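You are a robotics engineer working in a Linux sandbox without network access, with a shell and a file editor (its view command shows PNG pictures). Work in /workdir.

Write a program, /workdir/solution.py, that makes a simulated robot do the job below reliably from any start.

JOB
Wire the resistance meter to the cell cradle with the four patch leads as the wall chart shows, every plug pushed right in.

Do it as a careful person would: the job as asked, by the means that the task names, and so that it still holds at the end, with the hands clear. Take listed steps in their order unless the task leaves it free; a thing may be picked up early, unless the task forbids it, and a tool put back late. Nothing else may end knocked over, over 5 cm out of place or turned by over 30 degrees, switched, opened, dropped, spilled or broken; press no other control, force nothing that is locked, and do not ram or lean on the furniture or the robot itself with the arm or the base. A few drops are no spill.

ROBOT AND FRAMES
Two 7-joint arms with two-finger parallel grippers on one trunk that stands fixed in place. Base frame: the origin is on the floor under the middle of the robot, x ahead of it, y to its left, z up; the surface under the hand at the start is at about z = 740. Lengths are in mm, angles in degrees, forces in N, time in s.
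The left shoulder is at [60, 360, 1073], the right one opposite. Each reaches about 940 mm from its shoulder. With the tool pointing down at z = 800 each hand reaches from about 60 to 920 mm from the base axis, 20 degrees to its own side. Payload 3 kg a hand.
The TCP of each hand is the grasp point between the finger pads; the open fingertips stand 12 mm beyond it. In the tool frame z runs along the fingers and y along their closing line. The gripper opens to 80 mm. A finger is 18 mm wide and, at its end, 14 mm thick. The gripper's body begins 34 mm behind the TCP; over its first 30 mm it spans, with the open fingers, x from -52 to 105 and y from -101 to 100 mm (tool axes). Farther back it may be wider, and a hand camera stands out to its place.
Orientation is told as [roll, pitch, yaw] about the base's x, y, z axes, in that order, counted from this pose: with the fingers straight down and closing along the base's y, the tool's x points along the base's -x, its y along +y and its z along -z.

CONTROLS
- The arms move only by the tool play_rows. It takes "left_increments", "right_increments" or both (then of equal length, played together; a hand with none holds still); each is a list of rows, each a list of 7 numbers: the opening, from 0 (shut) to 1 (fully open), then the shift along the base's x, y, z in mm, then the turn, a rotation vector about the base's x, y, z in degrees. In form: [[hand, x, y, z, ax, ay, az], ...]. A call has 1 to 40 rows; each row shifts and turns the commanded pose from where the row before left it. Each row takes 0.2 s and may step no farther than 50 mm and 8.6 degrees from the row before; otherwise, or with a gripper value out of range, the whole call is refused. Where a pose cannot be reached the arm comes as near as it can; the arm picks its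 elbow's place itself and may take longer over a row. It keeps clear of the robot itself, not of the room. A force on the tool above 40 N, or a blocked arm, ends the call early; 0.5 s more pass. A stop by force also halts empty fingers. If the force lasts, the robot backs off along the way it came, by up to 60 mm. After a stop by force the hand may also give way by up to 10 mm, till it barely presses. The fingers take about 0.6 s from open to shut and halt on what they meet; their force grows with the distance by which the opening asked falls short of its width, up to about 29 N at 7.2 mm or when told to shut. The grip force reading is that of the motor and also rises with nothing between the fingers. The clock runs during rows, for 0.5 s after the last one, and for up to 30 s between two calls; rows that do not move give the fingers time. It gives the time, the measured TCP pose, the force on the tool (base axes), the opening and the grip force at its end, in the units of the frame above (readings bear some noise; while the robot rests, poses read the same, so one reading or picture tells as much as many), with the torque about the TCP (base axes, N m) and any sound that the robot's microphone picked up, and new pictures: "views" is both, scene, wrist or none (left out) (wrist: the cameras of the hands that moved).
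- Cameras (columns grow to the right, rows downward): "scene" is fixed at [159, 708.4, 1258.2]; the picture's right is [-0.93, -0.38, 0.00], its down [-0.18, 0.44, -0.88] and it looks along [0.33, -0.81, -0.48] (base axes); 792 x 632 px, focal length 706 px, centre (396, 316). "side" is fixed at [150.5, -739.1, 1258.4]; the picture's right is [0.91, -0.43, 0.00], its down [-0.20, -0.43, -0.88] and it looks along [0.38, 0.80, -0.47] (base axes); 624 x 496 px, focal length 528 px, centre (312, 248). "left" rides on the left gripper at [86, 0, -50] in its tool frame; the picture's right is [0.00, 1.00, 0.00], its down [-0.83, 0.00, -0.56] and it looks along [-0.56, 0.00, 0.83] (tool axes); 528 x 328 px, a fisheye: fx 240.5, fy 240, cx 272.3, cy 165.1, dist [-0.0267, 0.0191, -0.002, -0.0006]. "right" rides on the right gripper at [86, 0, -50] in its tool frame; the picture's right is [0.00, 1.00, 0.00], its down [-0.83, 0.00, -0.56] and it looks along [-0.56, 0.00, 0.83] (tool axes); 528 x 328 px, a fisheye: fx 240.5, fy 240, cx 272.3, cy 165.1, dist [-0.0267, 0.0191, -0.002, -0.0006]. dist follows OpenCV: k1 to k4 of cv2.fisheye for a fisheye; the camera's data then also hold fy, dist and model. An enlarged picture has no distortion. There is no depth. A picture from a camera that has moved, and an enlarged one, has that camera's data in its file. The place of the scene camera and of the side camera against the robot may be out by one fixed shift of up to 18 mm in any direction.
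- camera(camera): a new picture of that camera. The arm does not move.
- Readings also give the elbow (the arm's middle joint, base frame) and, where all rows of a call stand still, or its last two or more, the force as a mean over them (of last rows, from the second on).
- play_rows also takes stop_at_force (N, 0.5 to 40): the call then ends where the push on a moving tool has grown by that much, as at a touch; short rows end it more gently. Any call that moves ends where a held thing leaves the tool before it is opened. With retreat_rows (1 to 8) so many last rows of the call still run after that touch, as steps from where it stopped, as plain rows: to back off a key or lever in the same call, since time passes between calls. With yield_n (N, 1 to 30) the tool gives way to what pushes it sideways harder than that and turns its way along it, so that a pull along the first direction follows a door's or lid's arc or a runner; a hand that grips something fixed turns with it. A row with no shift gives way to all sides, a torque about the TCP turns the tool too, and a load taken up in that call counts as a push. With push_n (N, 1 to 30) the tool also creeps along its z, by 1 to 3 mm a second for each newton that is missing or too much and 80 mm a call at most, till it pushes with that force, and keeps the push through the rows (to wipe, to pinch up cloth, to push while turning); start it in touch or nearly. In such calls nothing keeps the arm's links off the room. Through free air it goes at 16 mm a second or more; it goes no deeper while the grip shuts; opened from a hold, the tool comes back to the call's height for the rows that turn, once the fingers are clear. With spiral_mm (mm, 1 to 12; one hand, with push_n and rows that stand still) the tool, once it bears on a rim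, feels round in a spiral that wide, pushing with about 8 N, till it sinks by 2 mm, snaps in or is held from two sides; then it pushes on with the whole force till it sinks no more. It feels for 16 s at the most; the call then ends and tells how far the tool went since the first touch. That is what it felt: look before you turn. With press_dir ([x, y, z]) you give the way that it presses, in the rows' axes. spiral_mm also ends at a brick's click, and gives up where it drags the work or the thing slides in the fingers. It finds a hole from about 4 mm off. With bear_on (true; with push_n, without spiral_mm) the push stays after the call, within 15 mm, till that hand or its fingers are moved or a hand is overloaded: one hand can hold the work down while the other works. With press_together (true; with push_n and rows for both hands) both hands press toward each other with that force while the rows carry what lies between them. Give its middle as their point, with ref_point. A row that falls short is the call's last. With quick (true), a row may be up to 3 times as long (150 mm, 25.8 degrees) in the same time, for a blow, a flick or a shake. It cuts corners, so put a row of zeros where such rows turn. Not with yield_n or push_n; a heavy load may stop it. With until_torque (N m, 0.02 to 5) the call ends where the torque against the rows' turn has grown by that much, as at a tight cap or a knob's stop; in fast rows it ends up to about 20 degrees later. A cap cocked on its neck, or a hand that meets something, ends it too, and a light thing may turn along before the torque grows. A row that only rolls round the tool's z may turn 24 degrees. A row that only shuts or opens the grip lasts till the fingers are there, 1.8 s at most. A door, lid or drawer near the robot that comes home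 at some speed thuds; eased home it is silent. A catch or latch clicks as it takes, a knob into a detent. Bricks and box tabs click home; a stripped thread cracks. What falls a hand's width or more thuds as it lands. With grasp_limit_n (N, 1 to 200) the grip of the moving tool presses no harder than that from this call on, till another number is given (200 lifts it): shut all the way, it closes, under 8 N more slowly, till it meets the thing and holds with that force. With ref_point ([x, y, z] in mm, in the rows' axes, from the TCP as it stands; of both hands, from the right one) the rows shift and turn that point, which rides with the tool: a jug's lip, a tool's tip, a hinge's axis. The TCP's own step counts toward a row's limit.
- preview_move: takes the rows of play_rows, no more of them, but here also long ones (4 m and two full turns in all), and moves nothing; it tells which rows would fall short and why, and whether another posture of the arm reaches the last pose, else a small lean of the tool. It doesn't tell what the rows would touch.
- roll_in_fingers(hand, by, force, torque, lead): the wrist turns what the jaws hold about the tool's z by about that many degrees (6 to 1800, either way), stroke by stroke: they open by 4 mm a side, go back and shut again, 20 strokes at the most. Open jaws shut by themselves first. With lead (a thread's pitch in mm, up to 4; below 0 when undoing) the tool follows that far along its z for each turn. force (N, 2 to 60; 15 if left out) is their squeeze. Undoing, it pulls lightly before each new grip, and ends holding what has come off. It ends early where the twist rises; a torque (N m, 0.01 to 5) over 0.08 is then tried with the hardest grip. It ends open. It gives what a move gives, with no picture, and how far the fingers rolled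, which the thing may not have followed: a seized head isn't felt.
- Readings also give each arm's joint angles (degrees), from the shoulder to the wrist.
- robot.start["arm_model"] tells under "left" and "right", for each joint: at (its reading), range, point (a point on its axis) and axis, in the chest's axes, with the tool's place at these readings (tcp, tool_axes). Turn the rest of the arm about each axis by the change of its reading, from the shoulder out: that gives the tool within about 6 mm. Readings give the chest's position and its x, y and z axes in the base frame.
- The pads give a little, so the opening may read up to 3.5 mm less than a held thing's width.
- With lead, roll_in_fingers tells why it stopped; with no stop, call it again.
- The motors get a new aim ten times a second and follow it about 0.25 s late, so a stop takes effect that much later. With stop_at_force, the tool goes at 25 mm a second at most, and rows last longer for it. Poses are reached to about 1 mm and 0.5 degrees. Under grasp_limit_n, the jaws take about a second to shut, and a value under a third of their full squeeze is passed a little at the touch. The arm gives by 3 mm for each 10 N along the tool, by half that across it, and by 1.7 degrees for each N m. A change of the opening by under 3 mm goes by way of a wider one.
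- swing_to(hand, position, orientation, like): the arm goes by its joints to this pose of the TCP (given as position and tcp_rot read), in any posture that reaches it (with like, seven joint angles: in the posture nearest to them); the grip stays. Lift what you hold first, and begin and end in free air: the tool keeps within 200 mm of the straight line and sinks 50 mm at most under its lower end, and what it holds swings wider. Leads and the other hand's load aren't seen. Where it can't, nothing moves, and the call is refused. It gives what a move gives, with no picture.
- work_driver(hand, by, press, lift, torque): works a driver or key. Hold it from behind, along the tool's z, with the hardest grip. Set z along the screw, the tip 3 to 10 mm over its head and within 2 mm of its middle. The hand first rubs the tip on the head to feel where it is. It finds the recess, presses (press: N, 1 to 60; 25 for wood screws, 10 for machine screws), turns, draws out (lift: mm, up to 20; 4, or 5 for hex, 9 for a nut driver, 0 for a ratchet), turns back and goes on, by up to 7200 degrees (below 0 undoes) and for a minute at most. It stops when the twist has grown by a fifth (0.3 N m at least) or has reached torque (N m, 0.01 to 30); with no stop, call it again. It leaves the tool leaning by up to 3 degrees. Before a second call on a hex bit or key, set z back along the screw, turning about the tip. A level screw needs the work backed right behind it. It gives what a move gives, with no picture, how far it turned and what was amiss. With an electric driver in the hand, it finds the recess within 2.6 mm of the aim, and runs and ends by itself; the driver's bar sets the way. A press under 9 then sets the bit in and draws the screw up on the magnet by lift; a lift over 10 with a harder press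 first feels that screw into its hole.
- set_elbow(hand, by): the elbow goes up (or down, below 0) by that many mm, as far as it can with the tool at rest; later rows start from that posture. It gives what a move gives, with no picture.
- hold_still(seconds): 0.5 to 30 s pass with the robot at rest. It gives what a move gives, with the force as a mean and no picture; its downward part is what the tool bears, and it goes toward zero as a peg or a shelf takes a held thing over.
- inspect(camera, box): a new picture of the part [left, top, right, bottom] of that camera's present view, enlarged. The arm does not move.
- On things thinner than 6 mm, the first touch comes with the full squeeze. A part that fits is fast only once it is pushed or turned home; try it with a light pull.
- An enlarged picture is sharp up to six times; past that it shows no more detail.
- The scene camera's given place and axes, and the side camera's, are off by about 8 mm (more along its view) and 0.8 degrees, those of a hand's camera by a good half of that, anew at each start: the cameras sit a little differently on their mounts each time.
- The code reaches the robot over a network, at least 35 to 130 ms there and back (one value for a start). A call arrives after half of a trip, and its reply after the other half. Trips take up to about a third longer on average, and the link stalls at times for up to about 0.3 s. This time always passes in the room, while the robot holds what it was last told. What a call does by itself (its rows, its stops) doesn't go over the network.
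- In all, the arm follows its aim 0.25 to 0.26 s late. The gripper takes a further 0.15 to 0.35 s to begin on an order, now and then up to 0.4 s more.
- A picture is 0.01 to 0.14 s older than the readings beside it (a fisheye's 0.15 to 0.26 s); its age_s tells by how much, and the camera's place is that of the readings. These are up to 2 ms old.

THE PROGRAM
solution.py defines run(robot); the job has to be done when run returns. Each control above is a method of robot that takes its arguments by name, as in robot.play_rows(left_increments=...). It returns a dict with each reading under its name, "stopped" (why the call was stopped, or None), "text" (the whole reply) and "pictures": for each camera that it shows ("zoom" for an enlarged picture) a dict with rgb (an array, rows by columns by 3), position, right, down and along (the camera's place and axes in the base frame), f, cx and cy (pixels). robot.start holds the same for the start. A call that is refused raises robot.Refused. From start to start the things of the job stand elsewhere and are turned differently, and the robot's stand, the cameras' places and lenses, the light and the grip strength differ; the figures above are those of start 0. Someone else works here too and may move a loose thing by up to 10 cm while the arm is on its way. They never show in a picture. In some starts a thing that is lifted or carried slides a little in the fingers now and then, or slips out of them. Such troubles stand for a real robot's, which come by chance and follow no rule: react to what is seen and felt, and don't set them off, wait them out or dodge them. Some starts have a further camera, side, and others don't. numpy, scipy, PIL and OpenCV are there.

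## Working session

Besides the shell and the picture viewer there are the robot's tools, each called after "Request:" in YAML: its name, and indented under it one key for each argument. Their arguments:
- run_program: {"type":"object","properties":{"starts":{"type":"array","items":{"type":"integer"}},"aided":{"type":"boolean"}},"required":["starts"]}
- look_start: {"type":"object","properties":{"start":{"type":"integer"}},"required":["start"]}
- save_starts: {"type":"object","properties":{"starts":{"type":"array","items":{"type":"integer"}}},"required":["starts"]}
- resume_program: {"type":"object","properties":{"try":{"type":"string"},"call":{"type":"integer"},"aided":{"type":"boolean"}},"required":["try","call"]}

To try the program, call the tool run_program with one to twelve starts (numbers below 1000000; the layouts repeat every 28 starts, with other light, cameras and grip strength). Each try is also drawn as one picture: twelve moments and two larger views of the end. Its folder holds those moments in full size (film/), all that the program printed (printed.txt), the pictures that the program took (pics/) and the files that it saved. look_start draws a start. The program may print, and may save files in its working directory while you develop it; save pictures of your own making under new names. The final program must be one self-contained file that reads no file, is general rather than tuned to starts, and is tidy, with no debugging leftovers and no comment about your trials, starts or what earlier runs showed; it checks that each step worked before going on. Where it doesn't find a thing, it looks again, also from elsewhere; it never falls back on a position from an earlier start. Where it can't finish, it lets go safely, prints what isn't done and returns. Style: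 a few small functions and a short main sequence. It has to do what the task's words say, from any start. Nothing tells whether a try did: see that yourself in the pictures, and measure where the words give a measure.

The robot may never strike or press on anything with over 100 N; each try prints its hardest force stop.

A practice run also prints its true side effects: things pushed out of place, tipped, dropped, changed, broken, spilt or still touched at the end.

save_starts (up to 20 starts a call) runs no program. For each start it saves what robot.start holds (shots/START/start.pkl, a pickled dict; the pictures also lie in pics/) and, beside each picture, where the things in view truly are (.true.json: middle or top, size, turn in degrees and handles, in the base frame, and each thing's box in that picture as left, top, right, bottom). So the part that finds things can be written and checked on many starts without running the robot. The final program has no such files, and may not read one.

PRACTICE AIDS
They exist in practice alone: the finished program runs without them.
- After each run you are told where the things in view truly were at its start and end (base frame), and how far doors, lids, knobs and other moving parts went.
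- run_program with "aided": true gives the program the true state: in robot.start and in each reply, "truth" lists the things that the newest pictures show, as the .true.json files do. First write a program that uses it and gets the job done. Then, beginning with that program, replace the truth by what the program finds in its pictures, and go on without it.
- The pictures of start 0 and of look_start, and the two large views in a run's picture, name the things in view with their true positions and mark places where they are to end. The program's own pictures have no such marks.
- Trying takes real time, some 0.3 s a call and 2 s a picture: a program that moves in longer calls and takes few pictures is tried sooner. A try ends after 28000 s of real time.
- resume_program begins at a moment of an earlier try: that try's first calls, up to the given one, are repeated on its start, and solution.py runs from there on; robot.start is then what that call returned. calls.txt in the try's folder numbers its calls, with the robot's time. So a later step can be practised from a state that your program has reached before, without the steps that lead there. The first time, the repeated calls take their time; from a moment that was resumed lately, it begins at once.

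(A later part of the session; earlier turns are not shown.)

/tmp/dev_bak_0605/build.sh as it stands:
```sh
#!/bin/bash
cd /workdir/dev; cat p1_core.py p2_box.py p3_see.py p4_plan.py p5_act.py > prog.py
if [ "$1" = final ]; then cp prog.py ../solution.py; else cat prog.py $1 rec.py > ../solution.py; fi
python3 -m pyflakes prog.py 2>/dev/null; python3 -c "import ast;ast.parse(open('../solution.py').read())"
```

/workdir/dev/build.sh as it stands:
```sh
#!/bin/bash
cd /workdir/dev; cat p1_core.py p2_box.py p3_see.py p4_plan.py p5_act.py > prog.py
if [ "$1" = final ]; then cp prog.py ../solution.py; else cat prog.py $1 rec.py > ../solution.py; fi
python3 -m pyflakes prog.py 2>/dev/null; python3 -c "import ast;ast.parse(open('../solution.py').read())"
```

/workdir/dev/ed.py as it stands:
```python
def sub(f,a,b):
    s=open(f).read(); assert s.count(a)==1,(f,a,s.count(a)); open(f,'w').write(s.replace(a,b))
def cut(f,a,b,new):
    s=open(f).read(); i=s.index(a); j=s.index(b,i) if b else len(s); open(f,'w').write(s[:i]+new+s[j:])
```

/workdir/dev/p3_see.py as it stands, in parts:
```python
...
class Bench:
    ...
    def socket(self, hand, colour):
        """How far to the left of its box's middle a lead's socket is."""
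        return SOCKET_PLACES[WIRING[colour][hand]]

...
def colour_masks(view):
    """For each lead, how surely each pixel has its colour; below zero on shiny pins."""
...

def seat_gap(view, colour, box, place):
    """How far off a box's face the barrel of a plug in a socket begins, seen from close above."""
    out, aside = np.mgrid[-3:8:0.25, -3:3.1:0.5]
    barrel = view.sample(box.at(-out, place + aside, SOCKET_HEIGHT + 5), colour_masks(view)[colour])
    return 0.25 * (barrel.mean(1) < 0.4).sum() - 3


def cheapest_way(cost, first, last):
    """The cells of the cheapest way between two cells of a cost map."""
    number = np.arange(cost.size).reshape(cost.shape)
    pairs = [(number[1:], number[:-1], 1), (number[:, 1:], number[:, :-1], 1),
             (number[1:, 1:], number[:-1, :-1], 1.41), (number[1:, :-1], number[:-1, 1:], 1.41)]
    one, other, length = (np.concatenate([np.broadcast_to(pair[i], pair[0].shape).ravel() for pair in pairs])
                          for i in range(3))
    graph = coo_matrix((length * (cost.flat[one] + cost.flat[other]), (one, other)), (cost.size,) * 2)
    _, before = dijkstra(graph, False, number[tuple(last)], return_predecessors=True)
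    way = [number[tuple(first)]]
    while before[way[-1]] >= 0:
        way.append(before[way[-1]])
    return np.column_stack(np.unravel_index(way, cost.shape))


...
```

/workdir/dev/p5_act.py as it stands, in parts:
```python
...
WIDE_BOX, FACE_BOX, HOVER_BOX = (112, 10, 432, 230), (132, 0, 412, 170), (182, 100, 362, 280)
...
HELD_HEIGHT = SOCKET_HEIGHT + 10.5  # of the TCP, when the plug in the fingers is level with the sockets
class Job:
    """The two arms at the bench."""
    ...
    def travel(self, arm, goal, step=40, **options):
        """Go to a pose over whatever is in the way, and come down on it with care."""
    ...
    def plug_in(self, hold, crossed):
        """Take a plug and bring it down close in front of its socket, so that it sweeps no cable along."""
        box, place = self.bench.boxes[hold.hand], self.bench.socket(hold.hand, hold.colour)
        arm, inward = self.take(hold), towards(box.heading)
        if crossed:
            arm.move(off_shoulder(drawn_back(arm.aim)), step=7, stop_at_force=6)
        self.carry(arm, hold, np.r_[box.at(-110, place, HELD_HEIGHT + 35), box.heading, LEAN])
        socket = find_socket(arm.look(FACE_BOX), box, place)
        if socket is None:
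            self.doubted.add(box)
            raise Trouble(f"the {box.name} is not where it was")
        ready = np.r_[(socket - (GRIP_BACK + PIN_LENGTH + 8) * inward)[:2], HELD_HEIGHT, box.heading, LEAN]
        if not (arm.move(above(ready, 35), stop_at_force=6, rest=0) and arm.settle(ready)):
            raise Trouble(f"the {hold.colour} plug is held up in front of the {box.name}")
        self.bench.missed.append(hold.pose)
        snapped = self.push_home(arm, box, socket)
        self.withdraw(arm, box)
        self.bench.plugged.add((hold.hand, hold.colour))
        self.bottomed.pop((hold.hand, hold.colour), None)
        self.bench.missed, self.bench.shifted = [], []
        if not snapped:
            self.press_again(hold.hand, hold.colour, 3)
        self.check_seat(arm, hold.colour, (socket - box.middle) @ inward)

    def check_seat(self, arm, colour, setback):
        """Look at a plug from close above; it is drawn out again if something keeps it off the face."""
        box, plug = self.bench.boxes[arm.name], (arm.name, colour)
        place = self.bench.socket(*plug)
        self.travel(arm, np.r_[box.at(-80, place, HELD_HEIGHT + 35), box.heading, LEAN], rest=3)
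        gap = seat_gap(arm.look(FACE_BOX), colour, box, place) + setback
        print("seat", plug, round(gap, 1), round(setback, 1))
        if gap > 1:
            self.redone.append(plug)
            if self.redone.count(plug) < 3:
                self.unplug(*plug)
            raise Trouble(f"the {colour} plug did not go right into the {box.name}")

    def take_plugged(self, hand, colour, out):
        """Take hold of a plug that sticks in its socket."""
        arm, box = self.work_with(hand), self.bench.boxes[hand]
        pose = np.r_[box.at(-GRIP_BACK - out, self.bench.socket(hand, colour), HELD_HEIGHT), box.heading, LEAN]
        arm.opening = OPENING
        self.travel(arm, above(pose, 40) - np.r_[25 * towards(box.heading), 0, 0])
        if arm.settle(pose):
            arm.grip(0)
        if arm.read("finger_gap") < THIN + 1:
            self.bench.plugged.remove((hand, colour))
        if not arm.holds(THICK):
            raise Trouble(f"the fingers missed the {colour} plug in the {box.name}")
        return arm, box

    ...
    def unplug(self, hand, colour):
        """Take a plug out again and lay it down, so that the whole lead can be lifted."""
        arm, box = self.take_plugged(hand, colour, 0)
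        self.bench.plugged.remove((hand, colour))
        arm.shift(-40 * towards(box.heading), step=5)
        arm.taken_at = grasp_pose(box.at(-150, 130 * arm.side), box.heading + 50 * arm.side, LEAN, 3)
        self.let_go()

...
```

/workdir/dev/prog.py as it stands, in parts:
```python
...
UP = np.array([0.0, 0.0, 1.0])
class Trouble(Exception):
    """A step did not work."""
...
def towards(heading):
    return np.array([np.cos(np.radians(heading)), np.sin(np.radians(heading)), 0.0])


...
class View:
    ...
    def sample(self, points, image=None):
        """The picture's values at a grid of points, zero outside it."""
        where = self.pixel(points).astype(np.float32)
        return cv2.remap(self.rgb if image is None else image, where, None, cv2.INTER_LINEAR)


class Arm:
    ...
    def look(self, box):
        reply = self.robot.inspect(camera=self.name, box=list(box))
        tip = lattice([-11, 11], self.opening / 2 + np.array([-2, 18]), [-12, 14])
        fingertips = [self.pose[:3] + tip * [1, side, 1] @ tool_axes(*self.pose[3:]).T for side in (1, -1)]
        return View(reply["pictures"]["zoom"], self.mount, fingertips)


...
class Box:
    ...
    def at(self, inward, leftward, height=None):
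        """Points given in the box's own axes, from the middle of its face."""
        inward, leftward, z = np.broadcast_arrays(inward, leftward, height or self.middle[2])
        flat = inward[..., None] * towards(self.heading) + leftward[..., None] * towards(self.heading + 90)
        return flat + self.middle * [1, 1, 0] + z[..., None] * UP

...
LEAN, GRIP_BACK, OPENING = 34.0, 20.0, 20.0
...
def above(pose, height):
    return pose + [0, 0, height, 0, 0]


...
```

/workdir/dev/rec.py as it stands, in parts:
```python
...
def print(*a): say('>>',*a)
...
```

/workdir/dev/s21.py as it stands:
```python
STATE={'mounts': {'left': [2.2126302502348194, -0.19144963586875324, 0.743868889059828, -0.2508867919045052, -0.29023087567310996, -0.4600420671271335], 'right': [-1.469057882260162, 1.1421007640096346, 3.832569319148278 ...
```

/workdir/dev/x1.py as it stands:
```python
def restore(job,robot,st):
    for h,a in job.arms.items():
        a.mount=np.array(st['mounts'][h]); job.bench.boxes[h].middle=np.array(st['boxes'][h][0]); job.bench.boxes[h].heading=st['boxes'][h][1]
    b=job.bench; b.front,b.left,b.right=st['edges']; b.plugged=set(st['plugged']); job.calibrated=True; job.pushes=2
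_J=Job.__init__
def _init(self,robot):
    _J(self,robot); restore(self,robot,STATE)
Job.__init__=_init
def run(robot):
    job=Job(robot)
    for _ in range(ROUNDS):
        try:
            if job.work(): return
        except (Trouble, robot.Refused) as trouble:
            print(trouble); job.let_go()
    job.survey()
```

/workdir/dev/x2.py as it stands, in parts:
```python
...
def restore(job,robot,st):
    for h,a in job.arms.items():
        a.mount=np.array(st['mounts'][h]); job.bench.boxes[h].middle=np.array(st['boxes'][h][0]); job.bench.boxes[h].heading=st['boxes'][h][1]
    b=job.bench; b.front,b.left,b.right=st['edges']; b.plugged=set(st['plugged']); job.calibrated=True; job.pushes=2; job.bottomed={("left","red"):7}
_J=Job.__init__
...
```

```bash
cd /workdir/dev; cat > /tmp/e.py <<'E'
from ed import *
cut('p3_see.py','def seat_gap(','def cheapest_way(','''def seat_gap(view, colour, socket, heading):
    """How far in front of its socket a plug's barrel begins, seen from close above."""
    out, aside = np.mgrid[-3:8:0.25, -3:3.1:0.5][..., None]
    top = socket + 5 * UP - out * towards(heading) + aside * towards(heading + 90)
    return 0.25 * (view.sample(top, colour_masks(view)[colour]).mean(1) < 0.4).sum() - 3


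''')
cut('p5_act.py','''    def check_seat(self''','''    def take_plugged(''','''    def check_seat(self, arm, colour, socket):
        """Look at a plug from close above; it is drawn out again if something keeps it off the face."""
        box, plug = self.bench.boxes[arm.name], (arm.name, colour)
        self.travel(arm, np.r_[box.at(-80, self.bench.socket(*plug), HELD_HEIGHT + 35), box.heading, LEAN], rest=3)
        gap = seat_gap(arm.look(FACE_BOX), colour, socket, box.heading)
        print("seat", plug, round(gap, 1))
        if gap > 1:
            self.redone.append(plug)
            if self.redone.count(plug) < 3:
                self.unplug(*plug)
            raise Trouble(f"the {colour} plug did not go right into the {box.name}")

''')
sub('p5_act.py','self.check_seat(arm, hold.colour, (socket - box.middle) @ inward)','self.check_seat(arm, hold.colour, socket)')
E
PYTHONPATH=.:$PYTHONPATH python3 /tmp/e.py
cat > /tmp/x.py <<'E'
_pi=Job.plug_in
def _plug_in(self,hold,crossed):
    first=not getattr(self,'once',0); self.once=1
    return _pi(self,hold,crossed and not first)
Job.plug_in=_plug_in
E
(cat s21.py; echo ROUNDS=3; sed 's/job.pushes=2/job.pushes=2; job.bottomed={("left","red"):7}/' x1.py; cat /tmp/x.py) > x2.py; ./build.sh x2.py
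```

```text
(no output)
```

Request:
resume_program:
  try: "046_start21"
  call: 145

```text
start 21: the program ran to its end; ended at 597 s after 92 calls; force stops 0; side effects: none; picture: runs/050_start21/film.png
truly, at the start (base frame, mm): red patch lead middle [531.0, 118.0, 743.0]; red banana plug middle [558.0, 374.0, 746.0], turned -6.0 degrees; red banana plug middle [501.0, -139.0, 746.0], turned -5.0 degrees; yellow patch lead middle [505.0, 107.0, 742.0]; yellow banana plug middle [463.0, 360.0, 746.0], turned 10.0 degrees; yellow banana plug middle [552.0, -143.0, 746.0], turned -5.0 degrees; blue patch lead middle [563.0, -40.0, 743.0]; blue banana plug middle [530.0, 216.0, 746.0], turned 7.0 degrees; blue banana plug middle [589.0, -298.0, 746.0], turned 7.0 degrees; black patch lead middle [471.0, -20.0, 742.0]; black banana plug middle [442.0, 237.0, 746.0], turned 6.0 degrees; black banana plug middle [497.0, -278.0, 746.0], turned 6.0 degrees; cell cradle middle [635.0, -130.0, 795.0], turned -90.0 degrees; blue relay middle [563.0, -393.0, 773.0], turned -90.0 degrees; red blade fuse middle [520.0, -393.0, 765.0], turned -90.0 degrees; orange blade fuse middle [483.0, -393.0, 765.0], turned -90.0 degrees
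truly, at the end (base frame, mm): red patch lead middle [508.0, -8.0, 772.0]; red banana plug middle [574.0, 174.0, 785.0], turned -90.0 degrees; red banana plug middle [574.0, -184.0, 785.0], turned 90.0 degrees; yellow patch lead middle [500.0, 106.0, 743.0]; yellow banana plug middle [463.0, 363.0, 746.0], turned 5.0 degrees; yellow banana plug middle [547.0, -150.0, 746.0], turned 13.0 degrees; blue patch lead middle [433.0, -50.0, 744.0]; blue banana plug middle [434.0, 208.0, 746.0], turned -178.0 degrees; blue banana plug middle [429.0, -304.0, 746.0], turned 7.0 degrees; black patch lead middle [489.0, -74.0, 761.0]; black banana plug middle [574.0, 66.0, 785.0], turned -89.0 degrees; black banana plug middle [574.0, -76.0, 785.0], turned 91.0 degrees; resistance meter middle [635.0, 120.0, 797.0], turned -90.0 degrees; cell cradle middle [635.0, -130.0, 795.0], turned -90.0 degrees; red blade fuse middle [520.0, -393.0, 765.0], turned -90.0 degrees; blue relay middle [563.0, -393.0, 773.0], turned -90.0 degrees
```

```bash
cd /workdir/dev; cut -c1-150 ../runs/050_start21/log.txt | sed 's/ q\[[^]]*\] e[0-9]*//' | grep -E '^(==|>>)|pic|push|unplug|STOP'
```

```text
#1 pic left overview<survey
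#2 pic right overview<survey
== #2 plug_in hold(red,right,[441, -51, 757, -92, 34],s=0,o20) True
#5 pic right look_closely<take<plug_in
#14 pic right plug_in<_plug_in
#18 t401 r [564.1,-184.2,795.7] h1 l32 F[-7,1,0] g10.8 push<push_home<plug_in  STOP  it sank and bears again, or is 
#19 t402 r [563.8,-184.2,795.1] h-0 l34 F[-2,2,-2] g10.8 push_home<plug_in<_plug_in  
#20 t406 r [565.5,-183.3,794.5] h-0 l33 F[-22,0,1] g10.8 push<push_home<plug_in ['heard: snap'] 
#26 pic right check_seat<plug_in<_plug_in
>> seat ('right', 'red') 1.8
== #26 unplug right red
#27 t424 r [537.3,-184.8,837.2] h-0 l34 F[0,0,0] g19.7 travel<take_plugged<unplug  
#28 t427 r [562.3,-184.3,795.5] h-0 l34 F[0,0,0] g19.7 take_plugged<unplug<check_seat  
#29 t428 r [565.1,-183.6,796.7] h-0 l34 F[0,0,0] g19.6 take_plugged<unplug<check_seat  
#30 t429 r [564.0,-183.9,795.6] h-0 l34 F[0,0,0] g19.7 take_plugged<unplug<check_seat  
#31 t430 r [563.9,-183.9,795.6] h-0 l34 F[0,0,0] g10.8 grip<take_plugged<unplug  
#32 t433 r [525.0,-184.1,797.0] h-0 l34 F[0,0,0] g10.8 unplug<check_seat<plug_in ['heard: pop'] 
== #32 let_go
#33 t439 r [433.1,-258.9,803.3] h-50 l34 F[0,0,0] g10.8 let_go<unplug<check_seat  
#34 t441 r [433.6,-258.8,775.0] h-50 l34 F[0,0,1] g10.8 put_down<let_go<unplug  
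#35 t443 r [432.5,-258.5,761.8] h-50 l34 F[0,0,-1] g10.8 put_down<let_go<unplug  
#37 t446 r [435.4,-260.3,809.5] h-50 l34 F[0,0,0] g19.7 put_down<let_go<unplug  
>> the red plug did not go right into the cradle
== #37 let_go
#42 pic left overview<survey
#43 pic right overview<survey
== #43 plug_in hold(red,right,[432, -254, 757, -90, 34],s=0,o20) False
#46 pic right look_closely<take<plug_in
#54 pic right plug_in<_plug_in
#58 t494 r [565.1,-183.8,793.8] h-0 l31 F[-7,0,1] g10.9 push<push_home<plug_in ['heard: snap'] STOP  it sank and bea
#64 pic right check_seat<plug_in<_plug_in
>> seat ('right', 'red') -0.5
#68 pic left overview<survey
#69 pic right overview<survey
== #69 shift_plug hold(blue,right,[544, -303, 756, -84, 15],s=527,o76) [435, 185, 1276, -90, -29]..[435, -307, 756, -90, 15]
#72 pic right look_closely<take<shift_plug
#85 pic left lay_down<shift_plug
#87 t590 r [434.4,-307.8,758.0] h-90 l15 F[0,0,2] g10.1 put_down<lay_down<shift_plug  STOP  F changed by as much as 
#91 pic left overview<survey
#92 pic right overview<survey
```

```bash
cd /workdir/dev; grep -n 'print(' p?_*.py; ./build.sh; md5sum ../solution.py; ls ../runs | tail -3
```

```text
p5_act.py:290:        print("seat", plug, round(gap, 1))
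p5_act.py:393:            print(trouble)
p5_act.py:396:    print("Not done:", [(job.bench.boxes[hand].name, colour) for hand in SIDE for colour in WIRING
502e834cace60024ddc096ed43223555  ../solution.py
048_start21
049_start21
050_start21
```

Request:
run_program:
  starts: [244,245,246,247,248,249,250,251,224,227,231,235]

```text
start 244: the program ran to its end; ended at 680 s after 278 calls; force stops 0; side effects: none; picture: runs/051_start244/film.png
truly, at the start (base frame, mm): red patch lead middle [403.0, -79.0, 742.0]; red banana plug middle [403.0, 180.0, 746.0], turned 0.0 degrees; red banana plug middle [400.0, -338.0, 746.0], turned 0.0 degrees; yellow patch lead middle [296.0, -75.0, 742.0]; yellow banana plug middle [296.0, 184.0, 746.0], turned -1.0 degrees; yellow banana plug middle [291.0, -334.0, 746.0], turned -1.0 degrees; blue patch lead middle [457.0, -43.0, 742.0]; blue banana plug middle [461.0, 216.0, 746.0], turned -1.0 degrees; blue banana plug middle [450.0, -303.0, 746.0], turned 4.0 degrees; black patch lead middle [354.0, 11.0, 742.0]; black banana plug middle [350.0, 269.0, 746.0], turned 0.0 degrees; black banana plug middle [354.0, -249.0, 746.0], turned 0.0 degrees; resistance meter middle [535.0, 70.0, 797.0], turned -90.0 degrees; cell cradle middle [506.0, -155.0, 795.0], turned -93.0 degrees; blue relay middle [463.0, -443.0, 773.0], turned -90.0 degrees; blue relay middle [513.0, -443.0, 773.0], turned -90.0 degrees
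truly, at the end (base frame, mm): red patch lead middle [368.0, -43.0, 759.0]; red banana plug middle [474.0, 124.0, 785.0], turned -90.0 degrees; red banana plug middle [474.0, -211.0, 785.0], turned 90.0 degrees; yellow patch lead middle [351.0, -47.0, 758.0]; yellow banana plug middle [474.0, 88.0, 785.0], turned -89.0 degrees; yellow banana plug middle [475.0, -175.0, 785.0], turned 91.0 degrees; blue patch lead middle [406.0, -47.0, 757.0]; blue banana plug middle [474.0, 52.0, 785.0], turned -90.0 degrees; blue banana plug middle [475.0, -139.0, 785.0], turned 91.0 degrees; black patch lead middle [383.0, -80.0, 762.0]; black banana plug middle [474.0, 16.0, 785.0], turned -89.0 degrees; black banana plug middle [474.0, -103.0, 785.0], turned -90.0 degrees; cell cradle middle [536.0, -157.0, 795.0], turned -90.0 degrees; resistance meter middle [535.0, 70.0, 797.0], turned -90.0 degrees; red blade fuse middle [420.0, -443.0, 765.0], turned -90.0 degrees; orange blade fuse middle [383.0, -443.0, 765.0], turned -90.0 degrees

start 245: the program ran to its end; ended at 1423 s after 575 calls; force stops 0; side effects: none; picture: runs/051_start245/film.png
truly, at the start (base frame, mm): red patch lead middle [531.0, 118.0, 743.0]; red banana plug middle [558.0, 374.0, 746.0], turned -6.0 degrees; red banana plug middle [501.0, -139.0, 746.0], turned -5.0 degrees; yellow patch lead middle [505.0, 107.0, 742.0]; yellow banana plug middle [463.0, 360.0, 746.0], turned 10.0 degrees; yellow banana plug middle [552.0, -143.0, 746.0], turned -5.0 degrees; blue patch lead middle [563.0, -40.0, 743.0]; blue banana plug middle [530.0, 216.0, 746.0], turned 7.0 degrees; blue banana plug middle [589.0, -298.0, 746.0], turned 7.0 degrees; black patch lead middle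 [471.0, -20.0, 742.0]; black banana plug middle [442.0, 237.0, 746.0], turned 6.0 degrees; black banana plug middle [497.0, -278.0, 746.0], turned 6.0 degrees; cell cradle middle [635.0, -130.0, 795.0], turned -90.0 degrees; blue relay middle [563.0, -393.0, 773.0], turned -90.0 degrees; red blade fuse middle [520.0, -393.0, 765.0], turned -90.0 degrees; orange blade fuse middle [483.0, -393.0, 765.0], turned -90.0 degrees
truly, at the end (base frame, mm): red patch lead middle [512.0, -11.0, 761.0]; red banana plug middle [574.0, 174.0, 785.0], turned -90.0 degrees; red banana plug middle [574.0, -184.0, 785.0], turned -92.0 degrees; yellow patch lead middle [516.0, 30.0, 775.0]; yellow banana plug middle [574.0, 138.0, 785.0], turned -89.0 degrees; yellow banana plug middle [574.0, -148.0, 785.0], turned -91.0 degrees; blue patch lead middle [452.0, 25.0, 759.0]; blue banana plug middle [574.0, 102.0, 785.0], turned 90.0 degrees; blue banana plug middle [574.0, -112.0, 785.0], turned 90.0 degrees; black patch lead middle [490.0, -78.0, 759.0]; black banana plug middle [574.0, 66.0, 785.0], turned -89.0 degrees; black banana plug middle [574.0, -76.0, 785.0], turned 92.0 degrees; resistance meter middle [635.0, 120.0, 797.0], turned -90.0 degrees; cell cradle middle [635.0, -130.0, 795.0], turned -90.0 degrees; red blade fuse middle [520.0, -393.0, 765.0], turned -90.0 degrees; blue relay middle [563.0, -393.0, 773.0], turned -90.0 degrees

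start 246: the program ran to its end; ended at 933 s after 375 calls; force stops 0; side effects: none; picture: runs/051_start246/film.png
truly, at the start (base frame, mm): red patch lead middle [407.0, 51.0, 742.0]; red banana plug middle [427.0, 309.0, 746.0], turned -5.0 degrees; red banana plug middle [382.0, -207.0, 746.0], turned -5.0 degrees; yellow patch lead middle [336.0, 30.0, 742.0]; yellow banana plug middle [360.0, 288.0, 746.0], turned -6.0 degrees; yellow banana plug middle [309.0, -227.0, 746.0], turned -5.0 degrees; blue patch lead middle [475.0, -106.0, 742.0]; blue banana plug middle [440.0, 150.0, 746.0], turned 7.0 degrees; blue banana plug middle [506.0, -364.0, 746.0], turned 7.0 degrees; black patch lead middle [347.0, -78.0, 743.0]; black banana plug middle [325.0, 174.0, 746.0], turned 6.0 degrees; black banana plug middle [336.0, -334.0, 746.0], turned 0.0 degrees; resistance meter middle [535.0, 70.0, 797.0], turned -90.0 degrees; cell cradle middle [492.0, -149.0, 795.0], turned -94.0 degrees; blue relay middle [513.0, -443.0, 773.0], turned -90.0 degrees; blue relay middle [463.0, -443.0, 773.0], turned -90.0 degrees
truly, at the end (base frame, mm): red patch lead middle [365.0, -37.0, 760.0]; red banana plug middle [474.0, 124.0, 785.0], turned -88.0 degrees; red banana plug middle [475.0, -203.0, 785.0], turned -90.0 degrees; yellow patch lead middle [350.0, -47.0, 761.0]; yellow banana plug middle [474.0, 88.0, 785.0], turned -89.0 degrees; yellow banana plug middle [474.0, -167.0, 785.0], turned 93.0 degrees; blue patch lead middle [413.0, -26.0, 764.0]; blue banana plug middle [474.0, 52.0, 785.0], turned -90.0 degrees; blue banana plug middle [475.0, -132.0, 785.0], turned -90.0 degrees; black patch lead middle [384.0, -80.0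, 760.0]; black banana plug middle [474.0, 16.0, 785.0], turned -90.0 degrees; black banana plug middle [475.0, -95.0, 785.0], turned 91.0 degrees; cell cradle middle [536.0, -149.0, 795.0], turned -90.0 degrees; resistance meter middle [535.0, 70.0, 797.0], turned -90.0 degrees; red blade fuse middle [420.0, -443.0, 765.0], turned -90.0 degrees; blue relay middle [463.0, -443.0, 773.0], turned -90.0 degrees

start 247: the program ran to its end; ended at 878 s after 359 calls; force stops 6, the hardest at 40 N; side effects: none; picture: runs/051_start247/film.png
truly, at the start (base frame, mm): red patch lead middle [407.0, 45.0, 742.0]; red banana plug middle [445.0, 299.0, 746.0], turned -7.0 degrees; red banana plug middle [370.0, -207.0, 746.0], turned -2.0 degrees; yellow patch lead middle [285.0, 25.0, 742.0]; yellow banana plug middle [288.0, 284.0, 746.0], turned -1.0 degrees; yellow banana plug middle [277.0, -234.0, 746.0], turned -1.0 degrees; blue patch lead middle [430.0, -76.0, 743.0]; blue banana plug middle [428.0, 180.0, 746.0], turned 0.0 degrees; blue banana plug middle [423.0, -334.0, 746.0], turned -1.0 degrees; black patch lead middle [407.0, 13.0, 744.0]; black banana plug middle [376.0, 268.0, 746.0], turned 4.0 degrees; black banana plug middle [414.0, -247.0, 746.0], turned 0.0 degrees; resistance meter middle [535.0, 70.0, 797.0], turned -90.0 degrees; cell cradle middle [498.0, -173.0, 795.0], turned -85.0 degrees; blue relay middle [463.0, -443.0, 773.0], turned -90.0 degrees; blue relay middle [513.0, -443.0, 773.0], turned -90.0 degrees
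truly, at the end (base frame, mm): red patch lead middle [381.0, -37.0, 759.0]; red banana plug middle [474.0, 124.0, 785.0], turned -90.0 degrees; red banana plug middle [474.0, -224.0, 785.0], turned -90.0 degrees; yellow patch lead middle [357.0, -61.0, 758.0]; yellow banana plug middle [474.0, 88.0, 785.0], turned -89.0 degrees; yellow banana plug middle [474.0, -188.0, 785.0], turned -92.0 degrees; blue patch lead middle [388.0, -75.0, 759.0]; blue banana plug middle [474.0, 52.0, 785.0], turned 90.0 degrees; blue banana plug middle [474.0, -152.0, 785.0], turned -93.0 degrees; black patch lead middle [349.0, -88.0, 761.0]; black banana plug middle [474.0, 16.0, 785.0], turned -90.0 degrees; black banana plug middle [474.0, -116.0, 785.0], turned -91.0 degrees; cell cradle middle [535.0, -170.0, 795.0], turned -90.0 degrees; resistance meter middle [535.0, 70.0, 797.0], turned -90.0 degrees; red blade fuse middle [420.0, -443.0, 765.0], turned -90.0 degrees; blue relay middle [463.0, -443.0, 773.0], turned -90.0 degrees

start 248: the program ran to its end; ended at 818 s after 313 calls; force stops 0; side effects: none; picture: runs/051_start248/film.png
truly, at the start (base frame, mm): red patch lead middle [445.0, -15.0, 742.0]; red banana plug middle [435.0, 244.0, 746.0], turned 2.0 degrees; red banana plug middle [451.0, -274.0, 746.0], turned 2.0 degrees; yellow patch lead middle [381.0, 87.0, 743.0]; yellow banana plug middle [438.0, 339.0, 746.0], turned -20.0 degrees; yellow banana plug middle [339.0, -168.0, 746.0], turned -11.0 degrees; blue patch lead middle [534.0, -3.0, 742.0]; blue banana plug middle [484.0, 251.0, 746.0], turned 11.0 degrees; blue banana plug middle [580.0, -258.0, 746.0], turned 15.0 degrees; black patch lead middle [402.0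, 29.0, 742.0]; black banana plug middle [398.0, 287.0, 746.0], turned 0.0 degrees; black banana plug middle [396.0, -230.0, 746.0], turned 0.0 degrees; resistance meter middle [585.0, 120.0, 798.0], turned -90.0 degrees; cell cradle middle [557.0, -93.0, 795.0], turned -91.0 degrees; blue relay middle [513.0, -393.0, 773.0], turned -90.0 degrees; blue relay middle [563.0, -393.0, 773.0], turned -90.0 degrees
truly, at the end (base frame, mm): red patch lead middle [415.0, 6.0, 759.0]; red banana plug middle [524.0, 174.0, 785.0], turned -90.0 degrees; red banana plug middle [524.0, -143.0, 785.0], turned 91.0 degrees; yellow patch lead middle [402.0, -3.0, 760.0]; yellow banana plug middle [524.0, 138.0, 785.0], turned -89.0 degrees; yellow banana plug middle [524.0, -107.0, 785.0], turned -92.0 degrees; blue patch lead middle [392.0, 15.0, 762.0]; blue banana plug middle [524.0, 102.0, 785.0], turned -90.0 degrees; blue banana plug middle [524.0, -71.0, 785.0], turned -91.0 degrees; black patch lead middle [407.0, -11.0, 759.0]; black banana plug middle [524.0, 66.0, 785.0], turned -89.0 degrees; black banana plug middle [524.0, -35.0, 785.0], turned -90.0 degrees; resistance meter middle [585.0, 120.0, 797.0], turned -90.0 degrees; cell cradle middle [585.0, -89.0, 795.0], turned -90.0 degrees; red blade fuse middle [470.0, -393.0, 765.0], turned -90.0 degrees; orange blade fuse middle [433.0, -393.0, 765.0], turned -90.0 degrees

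start 249: the program ran to its end; ended at 964 s after 344 calls; force stops 0; side effects: none; picture: runs/051_start249/film.png
truly, at the start (base frame, mm): red patch lead middle [474.0, 116.0, 743.0]; red banana plug middle [481.0, 371.0, 746.0], turned 4.0 degrees; red banana plug middle [455.0, -140.0, 746.0], turned -1.0 degrees; yellow patch lead middle [358.0, 29.0, 742.0]; yellow banana plug middle [347.0, 287.0, 746.0], turned 2.0 degrees; yellow banana plug middle [365.0, -230.0, 746.0], turned 2.0 degrees; blue patch lead middle [477.0, 109.0, 742.0]; blue banana plug middle [442.0, 364.0, 746.0], turned 6.0 degrees; blue banana plug middle [495.0, -149.0, 746.0], turned 3.0 degrees; black patch lead middle [408.0, 12.0, 742.0]; black banana plug middle [404.0, 270.0, 746.0], turned 0.0 degrees; black banana plug middle [407.0, -248.0, 746.0], turned 0.0 degrees; cell cradle middle [585.0, -80.0, 795.0], turned -90.0 degrees; resistance meter middle [585.0, 170.0, 797.0], turned -90.0 degrees; blue relay middle [513.0, -343.0, 773.0], turned -90.0 degrees; red blade fuse middle [470.0, -343.0, 765.0], turned -90.0 degrees
truly, at the end (base frame, mm): red patch lead middle [425.0, 37.0, 764.0]; red banana plug middle [524.0, 225.0, 785.0], turned -90.0 degrees; red banana plug middle [524.0, -134.0, 785.0], turned -90.0 degrees; yellow patch lead middle [408.0, 36.0, 756.0]; yellow banana plug middle [524.0, 189.0, 785.0], turned -89.0 degrees; yellow banana plug middle [524.0, -98.0, 785.0], turned 91.0 degrees; blue patch lead middle [423.0, 85.0, 764.0]; blue banana plug middle [524.0, 153.0, 785.0], turned -91.0 degrees; blue banana plug middle [524.0, -62.0, 785.0], turned 90.0 degrees; black patch lead middle [398.0, 16.0, 758.0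]; black banana plug middle [524.0, 117.0, 785.0], turned -90.0 degrees; black banana plug middle [524.0, -26.0, 785.0], turned 92.0 degrees; resistance meter middle [585.0, 171.0, 797.0], turned -90.0 degrees; red blade fuse middle [470.0, -343.0, 765.0], turned -90.0 degrees; blue relay middle [513.0, -343.0, 773.0], turned -90.0 degrees; orange blade fuse middle [433.0, -343.0, 765.0], turned -90.0 degrees

start 250: the program ran to its end; ended at 762 s after 297 calls; force stops 0; side effects: none; picture: runs/051_start250/film.png
truly, at the start (base frame, mm): red patch lead middle [377.0, 27.0, 744.0]; red banana plug middle [330.0, 277.0, 746.0], turned 7.0 degrees; red banana plug middle [321.0, -211.0, 749.0], turned 122.0 degrees; yellow patch lead middle [363.0, 57.0, 743.0]; yellow banana plug middle [400.0, 311.0, 746.0], turned -5.0 degrees; yellow banana plug middle [307.0, -196.0, 746.0], turned -14.0 degrees; blue patch lead middle [421.0, -94.0, 742.0]; blue banana plug middle [435.0, 164.0, 746.0], turned -4.0 degrees; blue banana plug middle [400.0, -353.0, 746.0], turned -7.0 degrees; black patch lead middle [320.0, -83.0, 742.0]; black banana plug middle [293.0, 174.0, 746.0], turned 5.0 degrees; black banana plug middle [342.0, -342.0, 746.0], turned 5.0 degrees; cell cradle middle [535.0, -180.0, 795.0], turned -90.0 degrees; blue relay middle [463.0, -443.0, 773.0], turned -90.0 degrees; resistance meter middle [535.0, 70.0, 797.0], turned -90.0 degrees; blue relay middle [513.0, -443.0, 773.0], turned -90.0 degrees
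truly, at the end (base frame, mm): red patch lead middle [376.0, -66.0, 763.0]; red banana plug middle [474.0, 124.0, 785.0], turned -90.0 degrees; red banana plug middle [474.0, -234.0, 785.0], turned -91.0 degrees; yellow patch lead middle [384.0, -72.0, 758.0]; yellow banana plug middle [474.0, 88.0, 785.0], turned -89.0 degrees; yellow banana plug middle [474.0, -198.0, 785.0], turned -91.0 degrees; blue patch lead middle [349.0, -73.0, 760.0]; blue banana plug middle [474.0, 52.0, 785.0], turned -87.0 degrees; blue banana plug middle [474.0, -162.0, 785.0], turned 89.0 degrees; black patch lead middle [357.0, -70.0, 754.0]; black banana plug middle [474.0, 16.0, 785.0], turned 90.0 degrees; black banana plug middle [474.0, -126.0, 785.0], turned 89.0 degrees; cell cradle middle [535.0, -180.0, 795.0], turned -90.0 degrees; resistance meter middle [535.0, 70.0, 797.0], turned -90.0 degrees; red blade fuse middle [420.0, -443.0, 765.0], turned -90.0 degrees; orange blade fuse middle [383.0, -443.0, 765.0], turned -90.0 degrees

start 251: the program ran to its end; ended at 1182 s after 475 calls; force stops 0; side effects: none; picture: runs/051_start251/film.png
truly, at the start (base frame, mm): red patch lead middle [384.0, 53.0, 743.0]; red banana plug middle [395.0, 309.0, 746.0], turned -180.0 degrees; red banana plug middle [397.0, -199.0, 746.0], turned 15.0 degrees; yellow patch lead middle [367.0, 122.0, 742.0]; yellow banana plug middle [354.0, 376.0, 746.0], turned 6.0 degrees; yellow banana plug middle [418.0, -122.0, 746.0], turned 23.0 degrees; blue patch lead middle [476.0, 68.0, 742.0]; blue banana plug middle [494.0, 326.0, 747.0], turned 8.0 degrees; blue banana plug middle [455.0, -191.0, 746.0], turned -4.0 degrees; black patch lead middle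 [329.0, 107.0, 742.0]; black banana plug middle [301.0, 364.0, 746.0], turned 6.0 degrees; black banana plug middle [353.0, -151.0, 746.0], turned 6.0 degrees; cell cradle middle [535.0, -80.0, 795.0], turned -90.0 degrees; blue relay middle [513.0, -343.0, 773.0], turned -90.0 degrees; resistance meter middle [535.0, 170.0, 798.0], turned -90.0 degrees; blue relay middle [463.0, -343.0, 773.0], turned -90.0 degrees
truly, at the end (base frame, mm): red patch lead middle [378.0, 40.0, 756.0]; red banana plug middle [471.0, 223.0, 785.0], turned -89.0 degrees; red banana plug middle [474.0, -134.0, 785.0], turned 91.0 degrees; yellow patch lead middle [358.0, 42.0, 758.0]; yellow banana plug middle [471.0, 187.0, 785.0], turned -90.0 degrees; yellow banana plug middle [474.0, -98.0, 785.0], turned 91.0 degrees; blue patch lead middle [380.0, 35.0, 763.0]; blue banana plug middle [472.0, 151.0, 785.0], turned -89.0 degrees; blue banana plug middle [474.0, -62.0, 785.0], turned 69.0 degrees; black patch lead middle [341.0, 30.0, 756.0]; black banana plug middle [472.0, 115.0, 785.0], turned -88.0 degrees; black banana plug middle [474.0, -26.0, 785.0], turned -92.0 degrees; resistance meter middle [533.0, 170.0, 797.0], turned -89.0 degrees; red blade fuse middle [420.0, -343.0, 765.0], turned -90.0 degrees; orange blade fuse middle [383.0, -343.0, 765.0], turned -90.0 degrees; blue relay middle [463.0, -343.0, 773.0], turned -90.0 degrees

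start 224: the program ran to its end; ended at 792 s after 305 calls; force stops 0; side effects: none; picture: runs/051_start224/film.png
truly, at the start (base frame, mm): red patch lead middle [390.0, 21.0, 742.0]; red banana plug middle [343.0, 276.0, 746.0], turned 10.0 degrees; red banana plug middle [433.0, -234.0, 746.0], turned 10.0 degrees; yellow patch lead middle [340.0, -73.0, 742.0]; yellow banana plug middle [325.0, 185.0, 746.0], turned 3.0 degrees; yellow banana plug middle [351.0, -332.0, 746.0], turned 3.0 degrees; blue patch lead middle [477.0, 42.0, 744.0]; blue banana plug middle [466.0, 298.0, 746.0], turned 2.0 degrees; blue banana plug middle [470.0, -216.0, 746.0], turned -1.0 degrees; black patch lead middle [456.0, -55.0, 742.0]; black banana plug middle [458.0, 199.0, 746.0], turned -3.0 degrees; black banana plug middle [440.0, -311.0, 746.0], turned -8.0 degrees; resistance meter middle [585.0, 70.0, 797.0], turned -90.0 degrees; blue relay middle [513.0, -443.0, 773.0], turned -90.0 degrees; blue relay middle [563.0, -443.0, 773.0], turned -90.0 degrees; red blade fuse middle [470.0, -443.0, 765.0], turned -90.0 degrees
truly, at the end (base frame, mm): red patch lead middle [439.0, -47.0, 757.0]; red banana plug middle [524.0, 124.0, 785.0], turned -88.0 degrees; red banana plug middle [524.0, -234.0, 785.0], turned -87.0 degrees; yellow patch lead middle [406.0, -56.0, 760.0]; yellow banana plug middle [524.0, 88.0, 785.0], turned -89.0 degrees; yellow banana plug middle [524.0, -198.0, 785.0], turned 91.0 degrees; blue patch lead middle [472.0, -28.0, 758.0]; blue banana plug middle [524.0, 52.0, 785.0], turned -90.0 degrees; blue banana plug middle [524.0, -162.0, 785.0], turned 88.0 degrees; black patch lead middle [459.0, -56.0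, 760.0]; black banana plug middle [524.0, 16.0, 785.0], turned -90.0 degrees; black banana plug middle [524.0, -126.0, 785.0], turned 90.0 degrees; cell cradle middle [585.0, -180.0, 795.0], turned -90.0 degrees; resistance meter middle [585.0, 70.0, 797.0], turned -90.0 degrees; red blade fuse middle [470.0, -443.0, 765.0], turned -90.0 degrees; orange blade fuse middle [433.0, -443.0, 765.0], turned -90.0 degrees

start 227: the program ran to its end; ended at 811 s after 299 calls; force stops 0; side effects: none; picture: runs/051_start227/film.png
truly, at the start (base frame, mm): red patch lead middle [418.0, -80.0, 745.0]; red banana plug middle [380.0, 173.0, 746.0], turned -4.0 degrees; red banana plug middle [463.0, -333.0, 746.0], turned -169.0 degrees; yellow patch lead middle [409.0, 15.0, 742.0]; yellow banana plug middle [426.0, 271.0, 746.0], turned 2.0 degrees; yellow banana plug middle [403.0, -241.0, 746.0], turned 7.0 degrees; blue patch lead middle [428.0, -51.0, 744.0]; blue banana plug middle [442.0, 197.0, 746.0], turned 7.0 degrees; blue banana plug middle [430.0, -298.0, 746.0], turned 14.0 degrees; black patch lead middle [347.0, -69.0, 742.0]; black banana plug middle [343.0, 190.0, 746.0], turned 0.0 degrees; black banana plug middle [346.0, -328.0, 746.0], turned 0.0 degrees; resistance meter middle [535.0, 70.0, 797.0], turned -90.0 degrees; cell cradle middle [535.0, -180.0, 795.0], turned -90.0 degrees; blue relay middle [463.0, -443.0, 773.0], turned -90.0 degrees; blue relay middle [513.0, -443.0, 773.0], turned -90.0 degrees
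truly, at the end (base frame, mm): red patch lead middle [383.0, -39.0, 761.0]; red banana plug middle [474.0, 124.0, 785.0], turned -90.0 degrees; red banana plug middle [474.0, -234.0, 785.0], turned -90.0 degrees; yellow patch lead middle [357.0, -58.0, 760.0]; yellow banana plug middle [474.0, 88.0, 785.0], turned -89.0 degrees; yellow banana plug middle [474.0, -198.0, 785.0], turned -86.0 degrees; blue patch lead middle [347.0, -77.0, 760.0]; blue banana plug middle [474.0, 52.0, 785.0], turned -90.0 degrees; blue banana plug middle [474.0, -162.0, 785.0], turned -90.0 degrees; black patch lead middle [360.0, -24.0, 761.0]; black banana plug middle [474.0, 16.0, 785.0], turned -89.0 degrees; black banana plug middle [475.0, -126.0, 785.0], turned 91.0 degrees; cell cradle middle [536.0, -180.0, 795.0], turned -90.0 degrees; resistance meter middle [535.0, 70.0, 797.0], turned -90.0 degrees; red blade fuse middle [420.0, -443.0, 765.0], turned -90.0 degrees; blue relay middle [463.0, -443.0, 773.0], turned -90.0 degrees

start 231: the program ran to its end; ended at 941 s after 358 calls; force stops 0; side effects: none; picture: runs/051_start231/film.png
truly, at the start (base frame, mm): red patch lead middle [443.0, 31.0, 742.0]; red banana plug middle [499.0, 283.0, 746.0], turned -12.0 degrees; red banana plug middle [380.0, -219.0, 746.0], turned -13.0 degrees; yellow patch lead middle [366.0, 57.0, 742.0]; yellow banana plug middle [406.0, 313.0, 746.0], turned -9.0 degrees; yellow banana plug middle [321.0, -198.0, 746.0], turned -9.0 degrees; blue patch lead middle [454.0, 62.0, 744.0]; blue banana plug middle [454.0, 318.0, 746.0], turned 2.0 degrees; blue banana plug middle [456.0, -186.0, 746.0], turned -22.0 degrees; black patch lead middle [462.0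, -85.0, 743.0]; black banana plug middle [442.0, 168.0, 746.0], turned 6.0 degrees; black banana plug middle [456.0, -342.0, 746.0], turned 0.0 degrees; resistance meter middle [535.0, 70.0, 797.0], turned -90.0 degrees; blue relay middle [513.0, -443.0, 773.0], turned -90.0 degrees; blue relay middle [463.0, -443.0, 773.0], turned -90.0 degrees; cell cradle middle [535.0, -180.0, 795.0], turned -90.0 degrees
truly, at the end (base frame, mm): red patch lead middle [382.0, -56.0, 757.0]; red banana plug middle [474.0, 124.0, 785.0], turned -89.0 degrees; red banana plug middle [474.0, -234.0, 785.0], turned -88.0 degrees; yellow patch lead middle [368.0, -68.0, 758.0]; yellow banana plug middle [474.0, 88.0, 785.0], turned -90.0 degrees; yellow banana plug middle [474.0, -198.0, 785.0], turned -91.0 degrees; blue patch lead middle [353.0, -77.0, 760.0]; blue banana plug middle [474.0, 52.0, 785.0], turned 90.0 degrees; blue banana plug middle [474.0, -162.0, 785.0], turned 90.0 degrees; black patch lead middle [350.0, -84.0, 758.0]; black banana plug middle [474.0, 16.0, 785.0], turned 63.0 degrees; black banana plug middle [474.0, -126.0, 785.0], turned 90.0 degrees; cell cradle middle [535.0, -180.0, 795.0], turned -90.0 degrees; resistance meter middle [535.0, 70.0, 797.0], turned -90.0 degrees; red blade fuse middle [420.0, -443.0, 765.0], turned -90.0 degrees; blue relay middle [463.0, -443.0, 773.0], turned -90.0 degrees

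start 235: the program ran to its end; ended at 869 s after 335 calls; force stops 0; side effects: none; picture: runs/051_start235/film.png
truly, at the start (base frame, mm): red patch lead middle [358.0, 15.0, 742.0]; red banana plug middle [342.0, 274.0, 746.0], turned 3.0 degrees; red banana plug middle [371.0, -244.0, 746.0], turned 3.0 degrees; yellow patch lead middle [282.0, -77.0, 742.0]; yellow banana plug middle [275.0, 182.0, 746.0], turned 1.0 degrees; yellow banana plug middle [285.0, -336.0, 746.0], turned 1.0 degrees; blue patch lead middle [452.0, 36.0, 742.0]; blue banana plug middle [486.0, 293.0, 746.0], turned -8.0 degrees; blue banana plug middle [414.0, -220.0, 746.0], turned -8.0 degrees; black patch lead middle [472.0, -37.0, 742.0]; black banana plug middle [492.0, 220.0, 747.0], turned 11.0 degrees; black banana plug middle [448.0, -296.0, 746.0], turned -5.0 degrees; resistance meter middle [535.0, 70.0, 798.0], turned -90.0 degrees; cell cradle middle [514.0, -152.0, 795.0], turned -90.0 degrees; blue relay middle [513.0, -443.0, 773.0], turned -90.0 degrees; blue relay middle [463.0, -443.0, 773.0], turned -90.0 degrees
truly, at the end (base frame, mm): red patch lead middle [373.0, -54.0, 758.0]; red banana plug middle [471.0, 122.0, 785.0], turned -88.0 degrees; red banana plug middle [474.0, -207.0, 785.0], turned 95.0 degrees; yellow patch lead middle [352.0, -33.0, 758.0]; yellow banana plug middle [472.0, 86.0, 785.0], turned -87.0 degrees; yellow banana plug middle [474.0, -171.0, 785.0], turned 91.0 degrees; blue patch lead middle [344.0, -66.0, 765.0]; blue banana plug middle [473.0, 50.0, 785.0], turned -89.0 degrees; blue banana plug middle [474.0, -135.0, 785.0], turned -90.0 degrees; black patch lead middle [388.0, -20.0,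 761.0]; black banana plug middle [473.0, 14.0, 785.0], turned 93.0 degrees; black banana plug middle [474.0, -99.0, 785.0], turned 90.0 degrees; cell cradle middle [535.0, -153.0, 795.0], turned -90.0 degrees; resistance meter middle [533.0, 69.0, 797.0], turned -89.0 degrees; red blade fuse middle [420.0, -443.0, 765.0], turned -90.0 degrees; orange blade fuse middle [383.0, -443.0, 765.0], turned -90.0 degrees
```

```bash
cd /workdir/runs; for d in 051_*; do echo "$d seat: $(grep '>> seat' $d/log.txt | sed -E "s/.*\('(.).*', '(..).*'\) /\1\2:/" | tr '\n' ' ') crossed: $(grep -c 'plug_in hold.* True' $d/log.txt)"; grep -E '^>> ' $d/log.txt | grep -v seat | cut -c1-100; grep -E '^== .*(unplug|press_again|unhook)' $d/log.txt | cut -c1-60; done; grep -B1 -A1 'STOP.*40' 051_start247/log.txt | sed 's/ q\[[^]]*\] e[0-9]*//' | cut -c1-170 | head -30
```

```text
051_start224 seat: rye:-1.0 lye:0.5 lbl:-0.2 rbl:-0.8 rbl:-3.0 lbl:-1.0 lre:0.0 rre:-1.0  crossed: 0
== #170 press_again left blue 3.0
051_start227 seat: rbl:-3.0 lbl:-1.0 rre:-0.8 lre:0.0 rbl:-0.5 lbl:-0.2 lye:0.2 rye:-0.5  crossed: 0
== #216 press_again left blue 3.0
051_start231 seat: lye:0.2 rye:-0.5 lbl:-1.5 rbl:-3.0 lbl:0.2 rbl:-0.5 lre:0.0 rre:-0.8  crossed: 0
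== #298 press_again left blue 2.5
051_start235 seat: lre:-0.2 rre:-0.2 rye:-0.5 lye:0.2 rbl:-2.5 lbl:-2.2 rbl:0.0 lbl:-0.2  crossed: 0
>> the left hand did not get to [336. 167. 798.]
== #161 unhook meter hold(black,left,[495, 224, 758, 78, -15
051_start244 seat: lbl:-1.5 rbl:-2.8 rye:-0.8 lye:0.0 rre:-0.5 lre:0.0 rbl:-0.8 lbl:0.0  crossed: 0
051_start245 seat: rbl:-2.2 lbl:-1.2 lre:0.0 rre:1.8 lre:0.2 rre:-0.2 lbl:0.2 rbl:-0.5 lye:0.2 rye:-0.5  crossed: 0
>> the fingers were stopped above the red lead
>> the fingers were stopped above the red lead
>> the fingers were stopped above the red lead
>> the fingers were stopped above the red lead
>> the fingers were stopped above the red lead
>> the fingers were stopped above the red lead
>> the fingers were stopped above the red lead
>> the fingers were stopped above the red lead
>> the fingers were stopped above the red lead
>> the fingers were stopped above the red lead
>> the fingers were stopped above the red lead
>> the fingers were stopped above the red lead
>> the fingers were stopped above the red lead
>> the red plug did not go right into the cradle
>> a plug does not go into the cradle
== #308 press_again right red 3
== #319 unplug right red
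== #362 unplug left red
051_start246 seat: rbl:-2.5 lbl:-0.8 lye:0.2 rye:-0.2 rbl:-1.0 lbl:0.0 lre:0.0  crossed: 0
>> the fingers missed the red plug in the cradle
== #60 unhook cradle hold(blue,right,[506, -370, 756, -92, 1
== #278 press_again left blue 2.5
== #359 press_again right red 3
051_start247 seat: lye:0.2 rye:-0.2 lbl:-1.2 rbl:-2.2 lre:-0.5 rre:-0.8 rbl:-1.0 lbl:0.0  crossed: 0
051_start248 seat: lye:0.0 rye:-0.8 lbl:-1.2 rbl:-2.5 rre:-0.8 lre:0.0 rbl:-0.5 lbl:0.2  crossed: 0
>> the blue lead is caught under the cradle
== #43 unhook cradle hold(blue,right,[578, -257, 755, -80, 8
051_start249 seat: rbl:-2.5 lbl:-1.0 rye:-0.8 lye:0.2 rre:-0.5 lre:0.0 rbl:-1.0 lbl:-0.2  crossed: 0
>> a plug does not go into the meter
== #73 press_again left black 3
051_start250 seat: rbl:-2.8 lbl:-1.8 lye:0.2 rye:-0.5 lre:0.2 rre:-0.8 rbl:-1.0 lbl:0.2  crossed: 0
>> the right hand did not get to [ 388. -232.  830.]
051_start251 seat: lbl:-1.5 rbl:-3.0 rre:-1.0 lre:-0.2 lye:0.2 rye:-0.2 lbl:-0.2 rbl:-0.8  crossed: 0
>> the left hand did not get to [ 322.  330. 1274.]
>> the fingers were stopped above the blue lead
>> the fingers were stopped above the blue lead
>> the fingers were stopped above the blue lead
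== #264 unhook meter hold(blue,left,[465, 324, 754, 110, 0],
#34 t73 r [432.5,-160.3,780.6] h6 l34 F[-1,0,-1] g2.5 touch<back_cradle  STOP  F changed by as much as was asked; the commanded pose now l
#35 t74 r [437.9,-159.5,781.6] h6 l34 F[-13,-1,1] g2.6 back_cradle  STOP  F passed its limit at 40 N (the readings are from after the
#36 t76 r [444.2,-158.8,781.5] h6 l33 F[-15,-2,4] g2.6 back_cradle  STOP  F passed its limit at 40 N (the readings are from after the
#37 t77 r [445.0,-158.6,781.9] h5 l33 F[-12,-3,4] g2.6 back_cradle  STOP  F passed its limit at 40 N (the readings are from after the
#38 t78 r [446.4,-158.4,782.4] h5 l32 F[-14,-1,3] g2.6 back_cradle  STOP  F passed its limit at 40 N (the readings are from after the
#39 t81 r [457.7,-157.6,782.8] h5 l32 F[-13,-2,2] g2.6 back_cradle  
#40 t82 r [458.5,-157.6,783.1] h5 l32 F[0,1,-1] g2.5 back_cradle  STOP  F passed its limit at 40 N (the readings are from after the
#41 t84 r [465.2,-156.1,783.6] h5 l32 F[-14,-1,2] g2.5 back_cradle  STOP  F passed its limit at 40 N (the readings are from after the
#42 t86 r [468.0,-154.7,783.7] h5 l31 F[-18,1,3] g1.9 back_cradle  
```

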